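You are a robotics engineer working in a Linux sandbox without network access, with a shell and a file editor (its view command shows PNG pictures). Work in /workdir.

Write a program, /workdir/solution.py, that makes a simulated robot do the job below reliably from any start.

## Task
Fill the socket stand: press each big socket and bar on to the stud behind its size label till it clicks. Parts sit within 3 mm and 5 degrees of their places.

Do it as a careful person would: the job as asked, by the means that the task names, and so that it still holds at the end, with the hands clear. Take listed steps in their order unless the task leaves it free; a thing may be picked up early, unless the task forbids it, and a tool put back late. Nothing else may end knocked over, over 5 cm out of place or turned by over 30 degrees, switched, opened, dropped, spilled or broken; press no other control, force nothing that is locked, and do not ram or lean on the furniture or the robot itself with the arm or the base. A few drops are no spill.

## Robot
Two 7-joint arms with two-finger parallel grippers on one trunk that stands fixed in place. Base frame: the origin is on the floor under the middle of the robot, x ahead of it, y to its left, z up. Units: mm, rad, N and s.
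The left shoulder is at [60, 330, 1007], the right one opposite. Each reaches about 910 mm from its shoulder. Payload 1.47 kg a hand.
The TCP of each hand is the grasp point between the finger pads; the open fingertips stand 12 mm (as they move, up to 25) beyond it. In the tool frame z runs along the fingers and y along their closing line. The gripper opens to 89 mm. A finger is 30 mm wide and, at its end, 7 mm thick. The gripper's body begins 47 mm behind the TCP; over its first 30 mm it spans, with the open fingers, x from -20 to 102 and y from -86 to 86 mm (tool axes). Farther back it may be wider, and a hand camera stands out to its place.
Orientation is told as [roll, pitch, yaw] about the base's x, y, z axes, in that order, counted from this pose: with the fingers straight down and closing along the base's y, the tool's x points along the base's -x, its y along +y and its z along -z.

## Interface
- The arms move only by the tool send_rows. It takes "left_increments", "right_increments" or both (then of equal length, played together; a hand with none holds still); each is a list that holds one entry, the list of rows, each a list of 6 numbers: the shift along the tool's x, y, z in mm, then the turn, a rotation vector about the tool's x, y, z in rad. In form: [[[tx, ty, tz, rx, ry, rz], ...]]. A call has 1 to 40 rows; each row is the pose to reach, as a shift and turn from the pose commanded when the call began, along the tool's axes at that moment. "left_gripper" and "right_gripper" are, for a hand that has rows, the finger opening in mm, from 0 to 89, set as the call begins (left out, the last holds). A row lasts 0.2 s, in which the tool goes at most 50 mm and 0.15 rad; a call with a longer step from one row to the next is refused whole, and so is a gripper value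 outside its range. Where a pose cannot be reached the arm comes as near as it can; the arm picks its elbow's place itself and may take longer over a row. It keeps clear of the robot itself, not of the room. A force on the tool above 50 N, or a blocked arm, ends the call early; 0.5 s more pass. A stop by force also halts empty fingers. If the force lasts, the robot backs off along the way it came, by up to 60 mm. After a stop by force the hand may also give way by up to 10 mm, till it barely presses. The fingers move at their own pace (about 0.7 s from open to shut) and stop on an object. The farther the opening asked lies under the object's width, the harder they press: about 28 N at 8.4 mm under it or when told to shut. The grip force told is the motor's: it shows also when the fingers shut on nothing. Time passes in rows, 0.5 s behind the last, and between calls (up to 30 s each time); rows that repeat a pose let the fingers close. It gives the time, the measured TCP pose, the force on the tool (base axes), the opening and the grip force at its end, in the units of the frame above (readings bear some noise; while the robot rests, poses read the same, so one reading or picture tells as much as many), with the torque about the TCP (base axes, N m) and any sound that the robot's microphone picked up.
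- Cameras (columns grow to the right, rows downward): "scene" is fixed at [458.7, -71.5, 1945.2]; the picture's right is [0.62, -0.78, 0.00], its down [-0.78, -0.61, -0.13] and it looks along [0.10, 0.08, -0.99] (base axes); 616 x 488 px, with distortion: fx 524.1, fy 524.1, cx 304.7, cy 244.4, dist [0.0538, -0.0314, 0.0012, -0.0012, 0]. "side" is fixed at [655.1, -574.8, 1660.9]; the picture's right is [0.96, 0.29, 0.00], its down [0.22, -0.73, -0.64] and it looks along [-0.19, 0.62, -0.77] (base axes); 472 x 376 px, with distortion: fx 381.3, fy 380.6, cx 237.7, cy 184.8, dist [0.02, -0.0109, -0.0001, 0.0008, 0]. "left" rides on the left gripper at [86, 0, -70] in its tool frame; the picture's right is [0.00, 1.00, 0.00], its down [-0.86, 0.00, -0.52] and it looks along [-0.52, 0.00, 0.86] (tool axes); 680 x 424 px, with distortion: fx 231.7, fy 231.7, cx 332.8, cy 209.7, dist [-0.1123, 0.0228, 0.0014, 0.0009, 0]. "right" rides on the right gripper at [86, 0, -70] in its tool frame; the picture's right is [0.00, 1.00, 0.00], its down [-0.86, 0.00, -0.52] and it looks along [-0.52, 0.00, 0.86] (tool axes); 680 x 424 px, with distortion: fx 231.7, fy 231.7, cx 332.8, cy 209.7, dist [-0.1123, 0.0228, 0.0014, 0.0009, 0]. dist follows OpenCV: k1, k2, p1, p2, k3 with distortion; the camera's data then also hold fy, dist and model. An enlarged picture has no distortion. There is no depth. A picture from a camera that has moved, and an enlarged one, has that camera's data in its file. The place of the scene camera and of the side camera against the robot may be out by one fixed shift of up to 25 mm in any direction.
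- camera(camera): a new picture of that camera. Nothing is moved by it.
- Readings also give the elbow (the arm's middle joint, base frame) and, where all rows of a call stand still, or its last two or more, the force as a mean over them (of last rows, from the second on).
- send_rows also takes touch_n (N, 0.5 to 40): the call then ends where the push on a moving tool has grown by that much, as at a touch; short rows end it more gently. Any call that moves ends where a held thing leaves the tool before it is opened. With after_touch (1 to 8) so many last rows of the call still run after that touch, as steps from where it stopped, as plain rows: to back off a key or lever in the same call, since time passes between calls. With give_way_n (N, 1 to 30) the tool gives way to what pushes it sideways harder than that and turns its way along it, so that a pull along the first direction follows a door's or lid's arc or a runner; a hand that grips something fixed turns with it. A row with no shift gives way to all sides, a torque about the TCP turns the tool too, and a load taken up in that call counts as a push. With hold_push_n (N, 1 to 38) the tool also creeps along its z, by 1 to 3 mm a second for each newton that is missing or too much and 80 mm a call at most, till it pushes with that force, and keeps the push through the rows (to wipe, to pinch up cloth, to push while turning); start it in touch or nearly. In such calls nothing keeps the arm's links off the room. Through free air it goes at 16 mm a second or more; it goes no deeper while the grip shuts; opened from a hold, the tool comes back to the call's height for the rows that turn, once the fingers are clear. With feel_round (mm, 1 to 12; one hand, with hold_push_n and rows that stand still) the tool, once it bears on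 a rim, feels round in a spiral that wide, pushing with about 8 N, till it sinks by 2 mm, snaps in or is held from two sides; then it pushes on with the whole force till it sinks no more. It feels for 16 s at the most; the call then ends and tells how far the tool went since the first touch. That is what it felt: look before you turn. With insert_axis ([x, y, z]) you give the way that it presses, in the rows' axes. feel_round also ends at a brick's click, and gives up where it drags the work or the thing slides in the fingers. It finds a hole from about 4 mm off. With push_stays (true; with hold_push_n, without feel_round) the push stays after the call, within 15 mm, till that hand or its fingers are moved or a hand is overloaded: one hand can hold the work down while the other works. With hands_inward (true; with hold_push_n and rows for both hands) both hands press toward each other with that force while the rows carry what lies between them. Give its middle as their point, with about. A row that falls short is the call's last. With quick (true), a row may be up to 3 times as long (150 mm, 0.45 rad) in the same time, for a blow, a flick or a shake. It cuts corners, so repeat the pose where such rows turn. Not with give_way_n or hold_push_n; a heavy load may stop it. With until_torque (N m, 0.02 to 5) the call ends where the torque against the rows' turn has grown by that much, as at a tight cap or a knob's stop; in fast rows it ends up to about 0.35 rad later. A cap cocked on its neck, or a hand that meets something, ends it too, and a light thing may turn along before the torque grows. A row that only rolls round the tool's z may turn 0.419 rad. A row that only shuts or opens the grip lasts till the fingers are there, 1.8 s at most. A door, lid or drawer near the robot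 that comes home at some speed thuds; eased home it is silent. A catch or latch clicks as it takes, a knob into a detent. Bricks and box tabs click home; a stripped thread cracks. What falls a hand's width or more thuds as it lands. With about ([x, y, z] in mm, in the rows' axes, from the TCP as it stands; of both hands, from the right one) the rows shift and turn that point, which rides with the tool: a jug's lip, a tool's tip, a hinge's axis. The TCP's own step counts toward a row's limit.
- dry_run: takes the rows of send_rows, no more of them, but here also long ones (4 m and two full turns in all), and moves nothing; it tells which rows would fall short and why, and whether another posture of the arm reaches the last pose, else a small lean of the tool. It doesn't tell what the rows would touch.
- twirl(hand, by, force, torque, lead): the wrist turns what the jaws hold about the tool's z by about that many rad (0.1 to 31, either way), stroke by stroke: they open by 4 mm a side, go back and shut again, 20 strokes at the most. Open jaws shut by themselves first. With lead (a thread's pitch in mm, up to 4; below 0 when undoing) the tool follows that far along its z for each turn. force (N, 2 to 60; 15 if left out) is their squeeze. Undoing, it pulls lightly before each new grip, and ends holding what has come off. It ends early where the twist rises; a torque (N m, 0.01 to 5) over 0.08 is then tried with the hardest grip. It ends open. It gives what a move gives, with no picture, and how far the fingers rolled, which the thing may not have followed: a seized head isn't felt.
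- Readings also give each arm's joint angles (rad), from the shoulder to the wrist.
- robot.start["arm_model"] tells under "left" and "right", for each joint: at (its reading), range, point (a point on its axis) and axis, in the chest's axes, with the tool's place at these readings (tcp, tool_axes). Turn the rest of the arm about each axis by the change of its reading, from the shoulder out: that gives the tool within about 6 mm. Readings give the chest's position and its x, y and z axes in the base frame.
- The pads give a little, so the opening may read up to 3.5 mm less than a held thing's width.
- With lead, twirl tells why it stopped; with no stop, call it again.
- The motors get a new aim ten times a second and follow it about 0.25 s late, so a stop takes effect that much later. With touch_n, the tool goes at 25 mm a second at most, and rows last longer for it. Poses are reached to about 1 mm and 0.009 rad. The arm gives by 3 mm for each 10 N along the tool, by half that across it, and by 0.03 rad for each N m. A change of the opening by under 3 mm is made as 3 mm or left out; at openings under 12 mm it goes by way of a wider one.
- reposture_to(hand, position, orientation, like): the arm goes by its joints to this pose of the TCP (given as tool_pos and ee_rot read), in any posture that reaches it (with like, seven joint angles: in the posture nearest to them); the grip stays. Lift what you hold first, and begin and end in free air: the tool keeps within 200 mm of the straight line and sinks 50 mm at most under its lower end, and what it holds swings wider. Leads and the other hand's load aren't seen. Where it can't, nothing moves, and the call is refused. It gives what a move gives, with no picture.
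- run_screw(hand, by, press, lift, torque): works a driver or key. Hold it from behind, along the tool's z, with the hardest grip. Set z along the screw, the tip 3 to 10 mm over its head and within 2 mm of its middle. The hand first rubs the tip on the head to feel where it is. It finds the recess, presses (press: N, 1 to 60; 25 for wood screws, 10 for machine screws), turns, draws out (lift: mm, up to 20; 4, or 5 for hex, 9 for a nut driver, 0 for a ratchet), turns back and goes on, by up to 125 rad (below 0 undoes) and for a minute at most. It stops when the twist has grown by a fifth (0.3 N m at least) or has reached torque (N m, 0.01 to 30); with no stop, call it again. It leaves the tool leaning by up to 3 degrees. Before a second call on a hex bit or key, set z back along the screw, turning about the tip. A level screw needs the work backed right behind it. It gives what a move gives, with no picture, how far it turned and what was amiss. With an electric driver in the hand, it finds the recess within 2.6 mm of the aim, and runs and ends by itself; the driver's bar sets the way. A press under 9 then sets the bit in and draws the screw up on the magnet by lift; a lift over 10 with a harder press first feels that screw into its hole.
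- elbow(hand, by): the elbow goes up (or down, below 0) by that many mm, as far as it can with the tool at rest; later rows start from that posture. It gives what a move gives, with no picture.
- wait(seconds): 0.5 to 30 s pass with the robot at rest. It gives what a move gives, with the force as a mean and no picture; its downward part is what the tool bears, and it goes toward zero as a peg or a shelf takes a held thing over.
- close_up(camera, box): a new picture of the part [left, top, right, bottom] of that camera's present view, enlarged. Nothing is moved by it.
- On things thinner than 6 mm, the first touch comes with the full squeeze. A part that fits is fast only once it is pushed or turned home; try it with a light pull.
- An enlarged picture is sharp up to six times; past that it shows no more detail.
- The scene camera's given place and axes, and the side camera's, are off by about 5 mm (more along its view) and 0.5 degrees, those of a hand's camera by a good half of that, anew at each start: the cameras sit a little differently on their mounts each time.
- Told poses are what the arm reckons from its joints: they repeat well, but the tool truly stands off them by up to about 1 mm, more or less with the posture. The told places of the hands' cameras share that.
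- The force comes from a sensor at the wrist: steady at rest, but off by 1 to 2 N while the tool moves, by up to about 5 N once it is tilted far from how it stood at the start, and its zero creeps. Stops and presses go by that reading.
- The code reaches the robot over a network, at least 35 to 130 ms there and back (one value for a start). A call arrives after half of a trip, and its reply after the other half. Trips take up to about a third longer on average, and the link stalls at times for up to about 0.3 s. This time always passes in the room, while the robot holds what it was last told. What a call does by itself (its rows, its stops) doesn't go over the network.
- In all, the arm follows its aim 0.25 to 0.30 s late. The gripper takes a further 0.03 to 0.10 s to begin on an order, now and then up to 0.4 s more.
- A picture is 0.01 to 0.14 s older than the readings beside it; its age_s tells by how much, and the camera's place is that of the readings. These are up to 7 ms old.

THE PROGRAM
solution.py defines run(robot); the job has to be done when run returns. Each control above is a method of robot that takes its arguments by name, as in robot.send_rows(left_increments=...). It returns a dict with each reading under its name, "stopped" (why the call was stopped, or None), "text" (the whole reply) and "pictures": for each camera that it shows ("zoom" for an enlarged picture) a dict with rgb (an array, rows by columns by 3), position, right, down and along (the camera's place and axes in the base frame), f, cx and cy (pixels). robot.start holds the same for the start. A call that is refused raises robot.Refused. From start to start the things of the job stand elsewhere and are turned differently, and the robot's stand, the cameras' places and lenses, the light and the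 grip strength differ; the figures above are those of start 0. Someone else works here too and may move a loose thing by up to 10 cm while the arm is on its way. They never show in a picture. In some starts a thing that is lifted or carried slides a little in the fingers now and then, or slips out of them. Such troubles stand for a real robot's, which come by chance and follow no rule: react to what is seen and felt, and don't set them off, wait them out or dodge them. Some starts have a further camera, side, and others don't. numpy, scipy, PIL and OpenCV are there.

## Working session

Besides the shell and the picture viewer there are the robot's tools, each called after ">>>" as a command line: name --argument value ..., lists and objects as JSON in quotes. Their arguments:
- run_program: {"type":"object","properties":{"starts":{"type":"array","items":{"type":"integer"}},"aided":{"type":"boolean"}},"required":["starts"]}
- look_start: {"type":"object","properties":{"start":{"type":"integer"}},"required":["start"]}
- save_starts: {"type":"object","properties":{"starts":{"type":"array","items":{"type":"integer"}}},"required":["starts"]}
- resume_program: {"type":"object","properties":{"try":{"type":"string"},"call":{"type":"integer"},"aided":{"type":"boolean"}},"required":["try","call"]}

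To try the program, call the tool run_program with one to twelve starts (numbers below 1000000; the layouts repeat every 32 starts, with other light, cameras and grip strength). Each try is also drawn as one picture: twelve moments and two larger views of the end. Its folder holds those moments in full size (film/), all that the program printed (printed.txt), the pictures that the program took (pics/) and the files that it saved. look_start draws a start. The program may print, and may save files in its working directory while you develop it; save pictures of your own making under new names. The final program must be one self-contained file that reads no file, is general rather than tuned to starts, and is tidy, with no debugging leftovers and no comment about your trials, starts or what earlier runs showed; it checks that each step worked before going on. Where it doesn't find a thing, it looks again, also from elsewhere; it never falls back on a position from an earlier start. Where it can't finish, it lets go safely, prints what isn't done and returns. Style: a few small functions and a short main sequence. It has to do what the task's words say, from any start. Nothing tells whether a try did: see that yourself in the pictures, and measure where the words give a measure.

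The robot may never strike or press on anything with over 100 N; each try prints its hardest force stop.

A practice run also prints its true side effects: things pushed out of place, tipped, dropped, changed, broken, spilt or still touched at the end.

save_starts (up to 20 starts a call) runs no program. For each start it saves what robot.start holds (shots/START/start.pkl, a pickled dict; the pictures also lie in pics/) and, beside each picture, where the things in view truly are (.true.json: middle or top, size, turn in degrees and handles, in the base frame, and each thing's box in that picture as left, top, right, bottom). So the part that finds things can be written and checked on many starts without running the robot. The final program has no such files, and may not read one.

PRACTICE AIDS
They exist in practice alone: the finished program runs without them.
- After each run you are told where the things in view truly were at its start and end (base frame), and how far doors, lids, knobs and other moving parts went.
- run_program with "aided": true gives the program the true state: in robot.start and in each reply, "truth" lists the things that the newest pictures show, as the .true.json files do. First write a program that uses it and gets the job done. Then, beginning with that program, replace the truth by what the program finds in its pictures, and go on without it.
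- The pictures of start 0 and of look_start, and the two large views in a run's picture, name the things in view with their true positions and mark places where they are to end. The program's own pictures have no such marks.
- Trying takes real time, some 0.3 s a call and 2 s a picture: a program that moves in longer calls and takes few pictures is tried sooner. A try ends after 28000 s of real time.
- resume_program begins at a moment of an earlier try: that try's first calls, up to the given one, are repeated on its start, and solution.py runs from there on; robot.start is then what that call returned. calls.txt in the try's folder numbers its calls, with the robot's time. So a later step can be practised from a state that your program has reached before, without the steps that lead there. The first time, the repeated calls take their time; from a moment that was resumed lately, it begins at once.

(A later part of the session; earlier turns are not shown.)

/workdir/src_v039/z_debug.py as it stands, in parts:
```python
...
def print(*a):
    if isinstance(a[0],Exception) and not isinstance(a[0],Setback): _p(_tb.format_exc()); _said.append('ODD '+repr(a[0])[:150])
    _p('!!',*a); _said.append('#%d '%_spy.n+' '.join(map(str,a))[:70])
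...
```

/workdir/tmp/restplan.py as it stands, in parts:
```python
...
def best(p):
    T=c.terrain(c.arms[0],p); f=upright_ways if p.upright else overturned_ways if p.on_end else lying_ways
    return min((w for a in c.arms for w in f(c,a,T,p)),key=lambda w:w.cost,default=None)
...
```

>>> run_program --starts '[766690,777799,788905,799984,810009,821142]'

```text
start 766690: the program ran to its end; ended at 1015 s after 611 calls; force stops 0; side effects: none; picture: runs/040_start766690/film.png
truly, at the start (base frame, mm): socket stand middle [569.0, 73.0, 916.0], turned -99.0 degrees; short ten millimetre socket middle [600.0, 301.0, 911.0], turned 153.0 degrees; short twelve millimetre socket middle [561.0, 427.0, 911.0], turned 1.0 degrees; short thirteen millimetre socket middle [495.0, -257.0, 911.0], turned 59.0 degrees; short fourteen millimetre socket middle [632.0, -175.0, 919.0], turned -127.0 degrees; short fifteen millimetre socket middle [512.0, -153.0, 919.0], turned -108.0 degrees; short seventeen millimetre socket middle [598.0, -221.0, 919.0], turned -83.0 degrees; short nineteen millimetre socket middle [506.0, 319.0, 919.0], turned -106.0 degrees; short twenty-two millimetre socket middle [579.0, 365.0, 919.0], turned -112.0 degrees; deep thirteen millimetre socket middle [722.0, -62.0, 938.0], turned -69.0 degrees; deep seventeen millimetre socket middle [673.0, 375.0, 938.0], turned -71.0 degrees; deep nineteen millimetre socket middle [623.0, 427.0, 938.0], turned -118.0 degrees; deep twenty-one millimetre socket middle [655.0, 309.0, 938.0], turned -86.0 degrees; deep twenty-four millimetre socket middle [694.0, 432.0, 938.0], turned -90.0 degrees; short half-inch bar middle [681.0, -251.0, 910.0], turned 115.0 degrees;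 long half-inch bar middle [741.0, -137.0, 962.0], turned -61.0 degrees
truly, at the end (base frame, mm): socket stand middle [569.0, 73.0, 916.0], turned -99.0 degrees; short ten millimetre socket middle [568.0, 229.0, 939.0], turned -10.0 degrees; short twelve millimetre socket middle [561.0, 186.0, 939.0], turned 81.0 degrees; short thirteen millimetre socket middle [554.0, 142.0, 939.0], turned -9.0 degrees; short fourteen millimetre socket middle [547.0, 99.0, 939.0], turned -99.0 degrees; short fifteen millimetre socket middle [540.0, 56.0, 939.0], turned -99.0 degrees; short seventeen millimetre socket middle [533.0, 12.0, 939.0], turned -9.0 degrees; short nineteen millimetre socket middle [526.0, -31.0, 939.0], turned 171.0 degrees; short twenty-two millimetre socket middle [519.0, -75.0, 939.0], turned 171.0 degrees; deep thirteen millimetre socket middle [634.0, 214.0, 959.0], turned -10.0 degrees; deep seventeen millimetre socket middle [626.0, 165.0, 959.0], turned 169.0 degrees; deep nineteen millimetre socket middle [619.0, 116.0, 959.0], turned 169.0 degrees; deep twenty-one millimetre socket middle [611.0, 67.0, 958.0], turned 169.0 degrees; deep twenty-four millimetre socket middle [603.0, 17.0, 959.0], turned 170.0 degrees; short half-inch bar middle [595.0, -32.0, 958.0], turned 80.0 degrees; long half-inch bar middle [587.0, -82.0, 983.0], turned -9.0 degrees
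bar 75 has slid in the fingers
Not on their studs: none

start 777799: the program ran to its end; ended at 1014 s after 582 calls; force stops 0; side effects: none; picture: runs/040_start777799/film.png
truly, at the start (base frame, mm): socket stand middle [531.0, 126.0, 916.0], turned -93.0 degrees; short ten millimetre socket middle [544.0, 360.0, 919.0], turned -80.0 degrees; short twelve millimetre socket middle [467.0, 406.0, 919.0], turned -101.0 degrees; short thirteen millimetre socket middle [472.0, -198.0, 919.0], turned -91.0 degrees; short fourteen millimetre socket middle [545.0, -100.0, 911.0], turned 104.0 degrees; short fifteen millimetre socket middle [439.0, -113.0, 919.0], turned -91.0 degrees; short seventeen millimetre socket middle [519.0, -155.0, 919.0], turned -121.0 degrees; short nineteen millimetre socket middle [448.0, 355.0, 919.0], turned -120.0 degrees; short twenty-two millimetre socket middle [511.0, 404.0, 919.0], turned -89.0 degrees; deep thirteen millimetre socket middle [717.0, -64.0, 938.0], turned -107.0 degrees; deep seventeen millimetre socket middle [617.0, 410.0, 912.0], turned -179.0 degrees; deep nineteen millimetre socket middle [535.0, 472.0, 938.0], turned -111.0 degrees; deep twenty-one millimetre socket middle [618.0, 355.0, 938.0], turned -102.0 degrees; deep twenty-four millimetre socket middle [651.0, 492.0, 938.0], turned -58.0 degrees; short half-inch bar middle [640.0, -181.0, 910.0], turned -27.0 degrees; long half-inch bar middle [659.0, -78.0, 962.0], turned -97.0 degrees
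truly, at the end (base frame, mm): socket stand middle [531.0, 126.0, 916.0], turned -93.0 degrees; short ten millimetre socket middle [514.0, 281.0, 939.0], turned -5.0 degrees; short twelve millimetre socket middle [511.0, 237.0, 939.0], turned 176.0 degrees; short thirteen millimetre socket middle [509.0, 193.0, 939.0], turned -92.0 degrees; short fourteen millimetre socket middle [506.0, 149.0, 939.0], turned -93.0 degrees; short fifteen millimetre socket middle [503.0, 105.0, 939.0], turned -94.0 degrees; short seventeen millimetre socket middle [501.0, 61.0, 939.0], turned -93.0 degrees; short nineteen millimetre socket middle [498.0, 18.0, 939.0], turned 176.0 degrees; short twenty-two millimetre socket middle [496.0, -26.0, 939.0], turned 176.0 degrees; deep thirteen millimetre socket middle [582.0, 274.0, 959.0], turned -3.0 degrees; deep seventeen millimetre socket middle [578.0, 224.0, 959.0], turned -4.0 degrees; deep nineteen millimetre socket middle [575.0, 173.0, 959.0], turned 178.0 degrees; deep twenty-one millimetre socket middle [573.0, 123.0, 959.0], turned 175.0 degrees; deep twenty-four millimetre socket middle [570.0, 73.0, 959.0], turned -94.0 degrees; short half-inch bar middle [567.0, 24.0, 958.0], turned -94.0 degrees; long half-inch bar middle [564.0, -26.0, 983.0], turned -92.0 degrees
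Not on their studs: none

start 788905: the program ran to its end; ended at 1469 s after 846 calls; force stops 0; side effects: none; picture: runs/040_start788905/film.png
truly, at the start (base frame, mm): socket stand middle [630.0, 66.0, 916.0], turned -85.0 degrees; short ten millimetre socket middle [492.0, 252.0, 911.0], turned -21.0 degrees; short twelve millimetre socket middle [525.0, 363.0, 919.0], turned -99.0 degrees; short thirteen millimetre socket middle [513.0, -267.0, 919.0], turned -120.0 degrees; short fourteen millimetre socket middle [506.0, -63.0, 919.0], turned -87.0 degrees; short fifteen millimetre socket middle [504.0, -173.0, 919.0], turned -117.0 degrees; short seventeen millimetre socket middle [568.0, -210.0, 912.0], turned 1.0 degrees; short nineteen millimetre socket middle [492.0, 307.0, 919.0], turned -116.0 degrees; short twenty-two millimetre socket middle [595.0, 370.0, 919.0], turned -91.0 degrees; deep thirteen millimetre socket middle [703.0, -167.0, 938.0], turned -122.0 degrees; deep seventeen millimetre socket middle [651.0, 347.0, 938.0], turned -64.0 degrees; deep nineteen millimetre socket middle [615.0, 463.0, 938.0], turned -89.0 degrees; deep twenty-one millimetre socket middle [674.0, 294.0, 938.0], turned -80.0 degrees; deep twenty-four millimetre socket middle [520.0, 429.0, 938.0], turned -117.0 degrees; short half-inch bar middle [624.0, -277.0, 910.0], turned -28.0 degrees; long half-inch bar middle [722.0, -243.0, 962.0], turned -76.0 degrees
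truly, at the end (base frame, mm): socket stand middle [630.0, 66.0, 916.0], turned -85.0 degrees; short ten millimetre socket middle [591.0, 218.0, 939.0], turned 5.0 degrees; short twelve millimetre socket middle [594.0, 174.0, 939.0], turned -87.0 degrees; short thirteen millimetre socket middle [598.0, 130.0, 939.0], turned -85.0 degrees; short fourteen millimetre socket middle [602.0, 86.0, 939.0], turned -86.0 degrees; short fifteen millimetre socket middle [605.0, 42.0, 939.0], turned -85.0 degrees; short seventeen millimetre socket middle [609.0, -1.0, 939.0], turned 6.0 degrees; short nineteen millimetre socket middle [613.0, -45.0, 939.0], turned -175.0 degrees; short twenty-two millimetre socket middle [617.0, -89.0, 939.0], turned 96.0 degrees; deep thirteen millimetre socket middle [659.0, 219.0, 959.0], turned -86.0 degrees; deep seventeen millimetre socket middle [663.0, 169.0, 959.0], turned -84.0 degrees; deep nineteen millimetre socket middle [667.0, 120.0, 959.0], turned -177.0 degrees; deep twenty-one millimetre socket middle [671.0, 70.0, 958.0], turned -87.0 degrees; deep twenty-four millimetre socket middle [676.0, 20.0, 958.0], turned -174.0 degrees; short half-inch bar middle [680.0, -30.0, 958.0], turned 4.0 degrees; long half-inch bar middle [684.0, -80.0, 983.0], turned -85.0 degrees
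the left arm was stopped: stopped in row 11 (left hand): the held thing left the tool; the commanded pose is now the measured one
the left arm was stopped: stopped in row 16 (left hand): the held thing left the tool; the commanded pose is now the measured one
the left arm was stopped: stopped in row 11 (left hand): the held thing left the tool; the commanded pose is now the measured one
the left arm was stopped: stopped in row 11 (left hand): the held thing left the tool; the commanded pose is now the measured one
Not on their studs: none

start 799984: the program ran to its end; ended at 1134 s after 639 calls; force stops 0; side effects: none; picture: runs/040_start799984/film.png
truly, at the start (base frame, mm): socket stand middle [494.0, -35.0, 916.0], turned -88.0 degrees; short ten millimetre socket middle [505.0, 215.0, 919.0], turned -54.0 degrees; short twelve millimetre socket middle [384.0, 205.0, 919.0], turned -105.0 degrees; short thirteen millimetre socket middle [444.0, -313.0, 911.0], turned -77.0 degrees; short fourteen millimetre socket middle [494.0, -305.0, 919.0], turned -86.0 degrees; short fifteen millimetre socket middle [400.0, -256.0, 919.0], turned -133.0 degrees; short seventeen millimetre socket middle [602.0, -190.0, 919.0], turned -110.0 degrees; short nineteen millimetre socket middle [433.0, 210.0, 913.0], turned 78.0 degrees; short twenty-two millimetre socket middle [484.0, 279.0, 919.0], turned -95.0 degrees; deep thirteen millimetre socket middle [552.0, -281.0, 938.0], turned -123.0 degrees; deep seventeen millimetre socket middle [581.0, 253.0, 912.0], turned -167.0 degrees; deep nineteen millimetre socket middle [446.0, 350.0, 913.0], turned 162.0 degrees; deep twenty-one millimetre socket middle [562.0, 186.0, 938.0], turned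 -81.0 degrees; deep twenty-four millimetre socket middle [575.0, 340.0, 938.0], turned -106.0 degrees; short half-inch bar middle [546.0, -378.0, 910.0], turned 105.0 degrees; long half-inch bar middle [634.0, -263.0, 962.0], turned -93.0 degrees
truly, at the end (base frame, mm): socket stand middle [494.0, -35.0, 916.0], turned -88.0 degrees; short ten millimetre socket middle [461.0, 118.0, 939.0], turned -86.0 degrees; short twelve millimetre socket middle [463.0, 74.0, 939.0], turned -179.0 degrees; short thirteen millimetre socket middle [465.0, 30.0, 939.0], turned 2.0 degrees; short fourteen millimetre socket middle [467.0, -14.0, 939.0], turned 3.0 degrees; short fifteen millimetre socket middle [469.0, -58.0, 939.0], turned -87.0 degrees; short seventeen millimetre socket middle [471.0, -102.0, 939.0], turned 3.0 degrees; short nineteen millimetre socket middle [473.0, -146.0, 939.0], turned 94.0 degrees; short twenty-two millimetre socket middle [475.0, -190.0, 939.0], turned -177.0 degrees; deep thirteen millimetre socket middle [530.0, 117.0, 958.0], turned -89.0 degrees; deep seventeen millimetre socket middle [532.0, 67.0, 959.0], turned 95.0 degrees; deep nineteen millimetre socket middle [534.0, 16.0, 959.0], turned 91.0 degrees; deep twenty-one millimetre socket middle [536.0, -33.0, 959.0], turned -87.0 degrees; deep twenty-four millimetre socket middle [538.0, -84.0, 959.0], turned -178.0 degrees; short half-inch bar middle [540.0, -133.0, 958.0], turned -88.0 degrees; long half-inch bar middle [542.0, -183.0, 983.0], turned -87.0 degrees
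15 is gone
Not on their studs: none

start 810009: the program ran to its end; ended at 1383 s after 832 calls; force stops 0; side effects: none; picture: runs/040_start810009/film.png
truly, at the start (base frame, mm): socket stand middle [548.0, 25.0, 916.0], turned -86.0 degrees; short ten millimetre socket middle [533.0, 295.0, 919.0], turned -93.0 degrees; short twelve millimetre socket middle [481.0, 298.0, 911.0], turned 26.0 degrees; short thirteen millimetre socket middle [446.0, -238.0, 919.0], turned -118.0 degrees; short fourteen millimetre socket middle [587.0, -242.0, 919.0], turned -92.0 degrees; short fifteen millimetre socket middle [505.0, -263.0, 919.0], turned -94.0 degrees; short seventeen millimetre socket middle [571.0, -312.0, 919.0], turned -126.0 degrees; short nineteen millimetre socket middle [461.0, 246.0, 919.0], turned -96.0 degrees; short twenty-two millimetre socket middle [537.0, 346.0, 919.0], turned -89.0 degrees; deep thirteen millimetre socket middle [697.0, -168.0, 938.0], turned -106.0 degrees; deep seventeen millimetre socket middle [614.0, 327.0, 912.0], turned 178.0 degrees; deep nineteen millimetre socket middle [509.0, 420.0, 913.0], turned 76.0 degrees; deep twenty-one millimetre socket middle [607.0, 254.0, 938.0], turned -80.0 degrees; deep twenty-four millimetre socket middle [597.0, 391.0, 938.0], turned -103.0 degrees; short half-inch bar middle [619.0, -294.0, 937.0], turned -83.0 degrees; long half-inch bar middle [671.0, -231.0, 962.0], turned -118.0 degrees
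truly, at the end (base frame, mm): socket stand middle [548.0, 25.0, 916.0], turned -86.0 degrees; short ten millimetre socket middle [511.0, 177.0, 939.0], turned 4.0 degrees; short twelve millimetre socket middle [514.0, 133.0, 939.0], turned 2.0 degrees; short thirteen millimetre socket middle [517.0, 89.0, 939.0], turned -85.0 degrees; short fourteen millimetre socket middle [520.0, 45.0, 939.0], turned -85.0 degrees; short fifteen millimetre socket middle [524.0, 1.0, 939.0], turned 6.0 degrees; short seventeen millimetre socket middle [527.0, -43.0, 939.0], turned 95.0 degrees; short nineteen millimetre socket middle [530.0, -86.0, 939.0], turned -85.0 degrees; short twenty-two millimetre socket middle [533.0, -130.0, 939.0], turned 95.0 degrees; deep thirteen millimetre socket middle [580.0, 178.0, 959.0], turned 4.0 degrees; deep seventeen millimetre socket middle [583.0, 128.0, 959.0], turned 94.0 degrees; deep nineteen millimetre socket middle [586.0, 77.0, 959.0], turned 93.0 degrees; deep twenty-one millimetre socket middle [590.0, 28.0, 959.0], turned -88.0 degrees; deep twenty-four millimetre socket middle [593.0, -22.0, 959.0], turned -178.0 degrees; short half-inch bar middle [597.0, -72.0, 958.0], turned 4.0 degrees; long half-inch bar middle [600.0, -122.0, 983.0], turned -86.0 degrees
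the right arm was stopped: stopped in row 8 (right hand): the held thing left the tool; the commanded pose is now the measured one
the right arm was stopped: stopped in row 5 (right hand): the held thing left the tool; the commanded pose is now the measured one
the right arm was stopped: stopped in row 6 (right hand): the held thing left the tool; the commanded pose is now the measured one
the right arm was stopped: stopped in row 20 (right hand): the held thing left the tool; the commanded pose is now the measured one
Not on their studs: none

start 821142: the program ran to its end; ended at 1170 s after 693 calls; force stops 0; side effects: none; picture: runs/040_start821142/film.png
truly, at the start (base frame, mm): socket stand middle [594.0, -34.0, 916.0], turned -94.0 degrees; short ten millimetre socket middle [486.0, 119.0, 919.0], turned -75.0 degrees; short twelve millimetre socket middle [554.0, 308.0, 919.0], turned -119.0 degrees; short thirteen millimetre socket middle [506.0, -349.0, 911.0], turned 19.0 degrees; short fourteen millimetre socket middle [637.0, -263.0, 919.0], turned -131.0 degrees; short fifteen millimetre socket middle [483.0, -284.0, 919.0], turned -117.0 degrees; short seventeen millimetre socket middle [621.0, -366.0, 912.0], turned 83.0 degrees; short nineteen millimetre socket middle [504.0, 205.0, 919.0], turned -84.0 degrees; short twenty-two millimetre socket middle [587.0, 249.0, 919.0], turned -88.0 degrees; deep thirteen millimetre socket middle [780.0, -153.0, 938.0], turned -86.0 degrees; deep seventeen millimetre socket middle [633.0, 190.0, 938.0], turned -98.0 degrees; deep nineteen millimetre socket middle [624.0, 345.0, 938.0], turned -108.0 degrees; deep twenty-one millimetre socket middle [688.0, 209.0, 938.0],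 turned -48.0 degrees; deep twenty-four millimetre socket middle [704.0, 292.0, 938.0], turned -88.0 degrees; short half-inch bar middle [684.0, -335.0, 910.0], turned -57.0 degrees; long half-inch bar middle [723.0, -255.0, 962.0], turned -109.0 degrees
truly, at the end (base frame, mm): socket stand middle [594.0, -34.0, 916.0], turned -94.0 degrees; short ten millimetre socket middle [578.0, 121.0, 939.0], turned -92.0 degrees; short twelve millimetre socket middle [575.0, 77.0, 939.0], turned 176.0 degrees; short thirteen millimetre socket middle [573.0, 33.0, 939.0], turned -95.0 degrees; short fourteen millimetre socket middle [570.0, -10.0, 939.0], turned 176.0 degrees; short fifteen millimetre socket middle [567.0, -54.0, 939.0], turned -94.0 degrees; short seventeen millimetre socket middle [564.0, -98.0, 939.0], turned -4.0 degrees; short nineteen millimetre socket middle [561.0, -142.0, 939.0], turned -94.0 degrees; short twenty-two millimetre socket middle [558.0, -186.0, 939.0], turned -4.0 degrees; deep thirteen millimetre socket middle [646.0, 113.0, 959.0], turned -96.0 degrees; deep seventeen millimetre socket middle [643.0, 63.0, 959.0], turned 174.0 degrees; deep nineteen millimetre socket middle [639.0, 13.0, 959.0], turned 174.0 degrees; deep twenty-one millimetre socket middle [636.0, -37.0, 959.0], turned -93.0 degrees; deep twenty-four millimetre socket middle [633.0, -87.0, 959.0], turned 174.0 degrees; short half-inch bar middle [630.0, -137.0, 958.0], turned -96.0 degrees; long half-inch bar middle [626.0, -186.0, 983.0], turned -93.0 degrees
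the left arm was stopped: stopped in row 9 (left hand): the held thing left the tool; the commanded pose is now the measured one
the right arm was stopped: stopped in row 10 (right hand): the held thing left the tool; the commanded pose is now the measured one
Not on their studs: none
```

```bash
cd /workdir; cmp solution.py tmp/final_039.py && echo same; grep -v "send_rows$\|close_up$\|dry_run$\|elbow$\|camera$" runs/039_start711114/calls.txt | head; ls runs/039_start711114
cat > tmp/endcheck.py <<'F'
import numpy as np
D={700001:((537,173,-89),"509 327 939 -89;509 283 939 -87;510 239 939 -88;511 195 939 -177;512 151 939 -178;512 107 939 -178;513 63 939 -178;514 19 939 -177;577 324 959 -88;577 274 959 -177;578 224 959 -179;579 174 959 -90;580 124 959 -179;581 74 958 -89;582 24 983 -90"),
711114:((534,-25,83),"539 -181 939 -8;545 -137 939 171;551 -93 939 -7;557 -50 939 -96;562 -6 939 -98;568 37 939 -9;574 81 939 -97;579 125 939 -8;473 -167 959 -99;479 -118 959 -98;485 -69 959 171;492 -19 959 -100;499 30 959 173;505 80 958 -7;512 130 983 -97"),
722227:((500,65,-89),"471 218 939 1;472 174 939 -177;473 130 939 -89;474 86 939 1;474 42 939 -89;475 -2 939 -89;476 -46 939 -179;476 -90 939 -178;540 215 959 -89;541 165 959 -90;542 115 959 -90;542 66 959 -90;543 15 959 -91;544 -35 958 -89;544 -85 983 -88"),
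733340:((536,-24,-83),"491 125 939 -172;497 82 939 98;502 38 939 -81;507 -6 939 -82;513 -49 939 -84;518 -93 939 -83;523 -137 939 -173;529 -180 939 -172;559 129 959 -83;566 80 959 96;572 30 959 -172;578 -19 958 -84;584 -69 958 -174;590 -119 958 -82;596 -168 983 -82"),
744453:((562,18,-89),"532 171 939 -179;533 127 939 -88;534 83 939 -87;535 39 939 91;536 -5 939 -88;537 -49 939 -88;539 -93 939 90;540 -137 939 -178;600 169 959 0;601 119 958 -86;603 68 959 2;604 19 958 -87;605 -31 959 -178;606 -81 958 -88;608 -131 983 -88"),
755566:((513,112,-91),"488 266 939 89;488 222 939 89;487 178 939 -91;487 134 939 -2;486 90 939 -91;486 46 939 -89;485 2 939 91;485 -42 939 -90;556 262 959 -90;556 211 958 -179;555 161 959 180;555 111 958 88;554 61 959 -91;554 11 958 -91;553 -39 983 -2"),
766690:((569,73,-99),"568 229 939 -10;561 186 939 81;554 142 939 -9;547 99 939 -99;540 56 939 -99;533 12 939 -9;526 -31 939 171;519 -75 939 171;634 214 959 -10;626 165 959 169;619 116 959 169;611 67 958 169;603 17 959 170;595 -32 958 80;587 -82 983 -9"),
777799:((531,126,-93),"514 281 939 -5;511 237 939 176;509 193 939 -92;506 149 939 -93;503 105 939 -94;501 61 939 -93;498 18 939 176;496 -26 939 176;582 274 959 -3;578 224 959 -4;575 173 959 178;573 123 959 175;570 73 959 -94;567 24 958 -94;564 -26 983 -92"),
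788905:((630,66,-85),"591 218 939 5;594 174 939 -87;598 130 939 -85;602 86 939 -86;605 42 939 -85;609 -1 939 6;613 -45 939 -175;617 -89 939 96;659 219 959 -86;663 169 959 -84;667 120 959 -177;671 70 958 -87;676 20 958 -174;680 -30 958 4;684 -80 983 -85"),
799984:((494,-35,-88),"461 118 939 -86;463 74 939 -179;465 30 939 2;467 -14 939 3;469 -58 939 -87;471 -102 939 3;473 -146 939 94;475 -190 939 -177;530 117 958 -89;532 67 959 95;534 16 959 91;536 -33 959 -87;538 -84 959 -178;540 -133 958 -88;542 -183 983 -87"),
810009:((548,25,-86),"511 177 939 4;514 133 939 2;517 89 939 -85;520 45 939 -85;524 1 939 6;527 -43 939 95;530 -86 939 -85;533 -130 939 95;580 178 959 4;583 128 959 94;586 77 959 93;590 28 959 -88;593 -22 959 -178;597 -72 958 4;600 -122 983 -86"),
821142:((594,-34,-94),"578 121 939 -92;575 77 939 176;573 33 939 -95;570 -10 939 176;567 -54 939 -94;564 -98 939 -4;561 -142 939 -94;558 -186 939 -4;646 113 959 -96;643 63 959 174;639 13 959 174;636 -37 959 -93;633 -87 959 174;630 -137 958 -96;626 -186 983 -93")}
S=np.array([(44*k-154,-26.7,939) for k in range(8)]+[(50*k-150,41.3,920+l/2) for k,l in enumerate([77]*5+[75,125])])
for s,((x,y,a),t) in D.items():
    P=np.array([r.split() for r in t.split(';')],float); best=None
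    for d in np.arange(-.5,.51,.1):
        c,n=np.cos(np.radians(a+d)),np.sin(np.radians(a+d)); e=P[:,:2]-(S[:,:2]@np.array([[c,n],[-n,c]])+(x,y)); m=np.hypot(*e.T).max()
        if best is None or m<best[0]: best=(m,d)
    print(s,'xy %.1f z %.1f yaw %.1f'%(best[0],abs(P[:,2]-S[:,2]).max(),abs((P[:,3]-a-best[1]+45)%90-45).max()))
F
python3 tmp/endcheck.py
```

```text
same
calls.txt
film
film.png
pics
printed.txt
solution.py
700001 xy 1.4 z 0.5 yaw 2.1
711114 xy 1.7 z 0.5 yaw 2.6
722227 xy 1.5 z 0.5 yaw 2.2
733340 xy 1.2 z 0.5 yaw 2.1
744453 xy 1.3 z 0.5 yaw 2.7
755566 xy 0.9 z 0.5 yaw 1.6
766690 xy 1.3 z 0.5 yaw 1.9
777799 xy 1.1 z 0.5 yaw 1.5
788905 xy 1.0 z 0.5 yaw 1.8
799984 xy 1.2 z 0.5 yaw 2.6
810009 xy 1.3 z 0.5 yaw 2.1
821142 xy 1.5 z 0.5 yaw 2.2
```

View /workdir/runs/040_start810009/film.png

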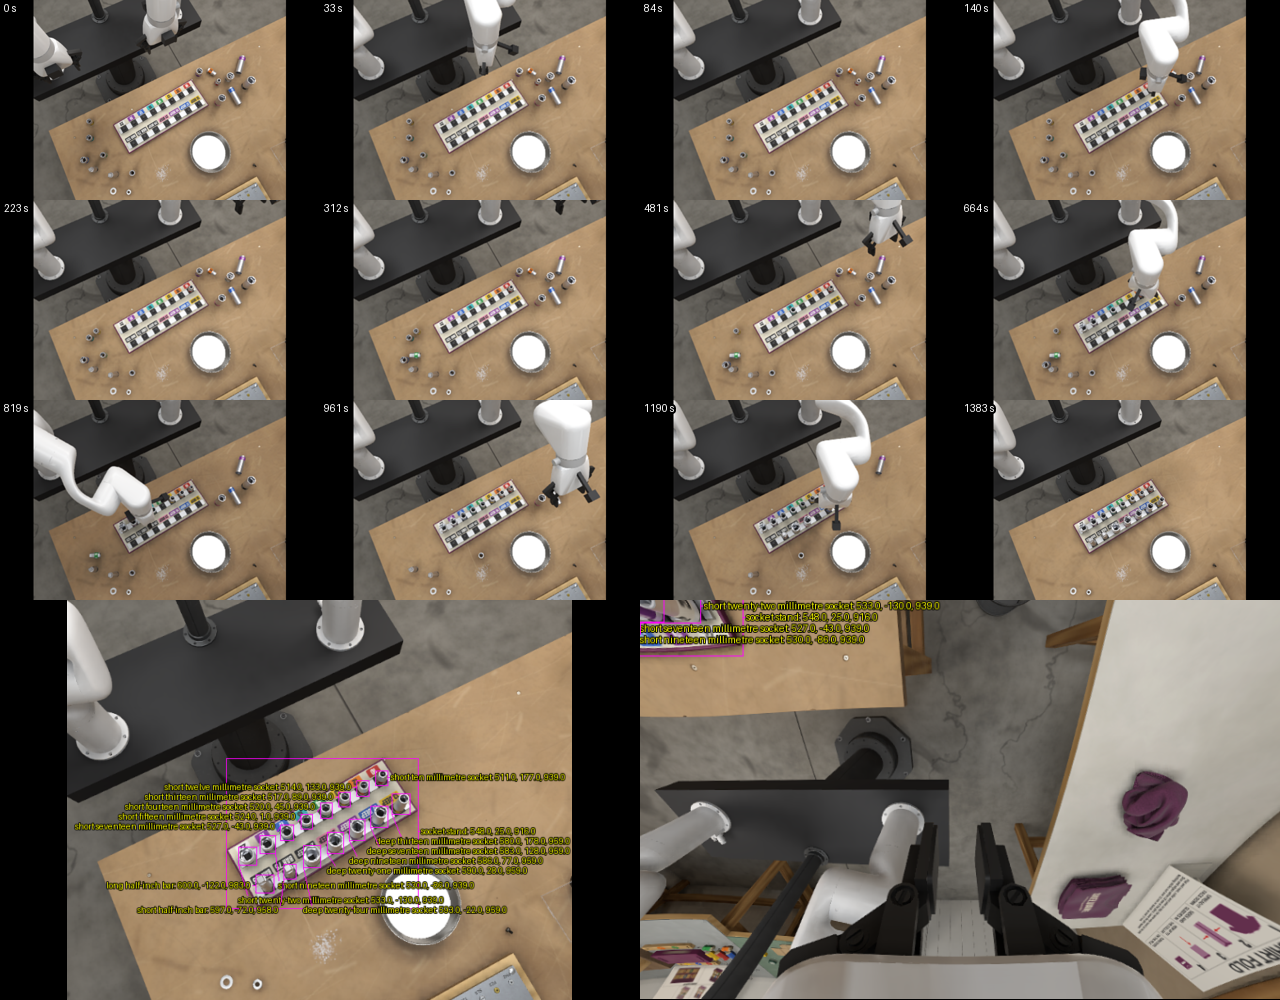

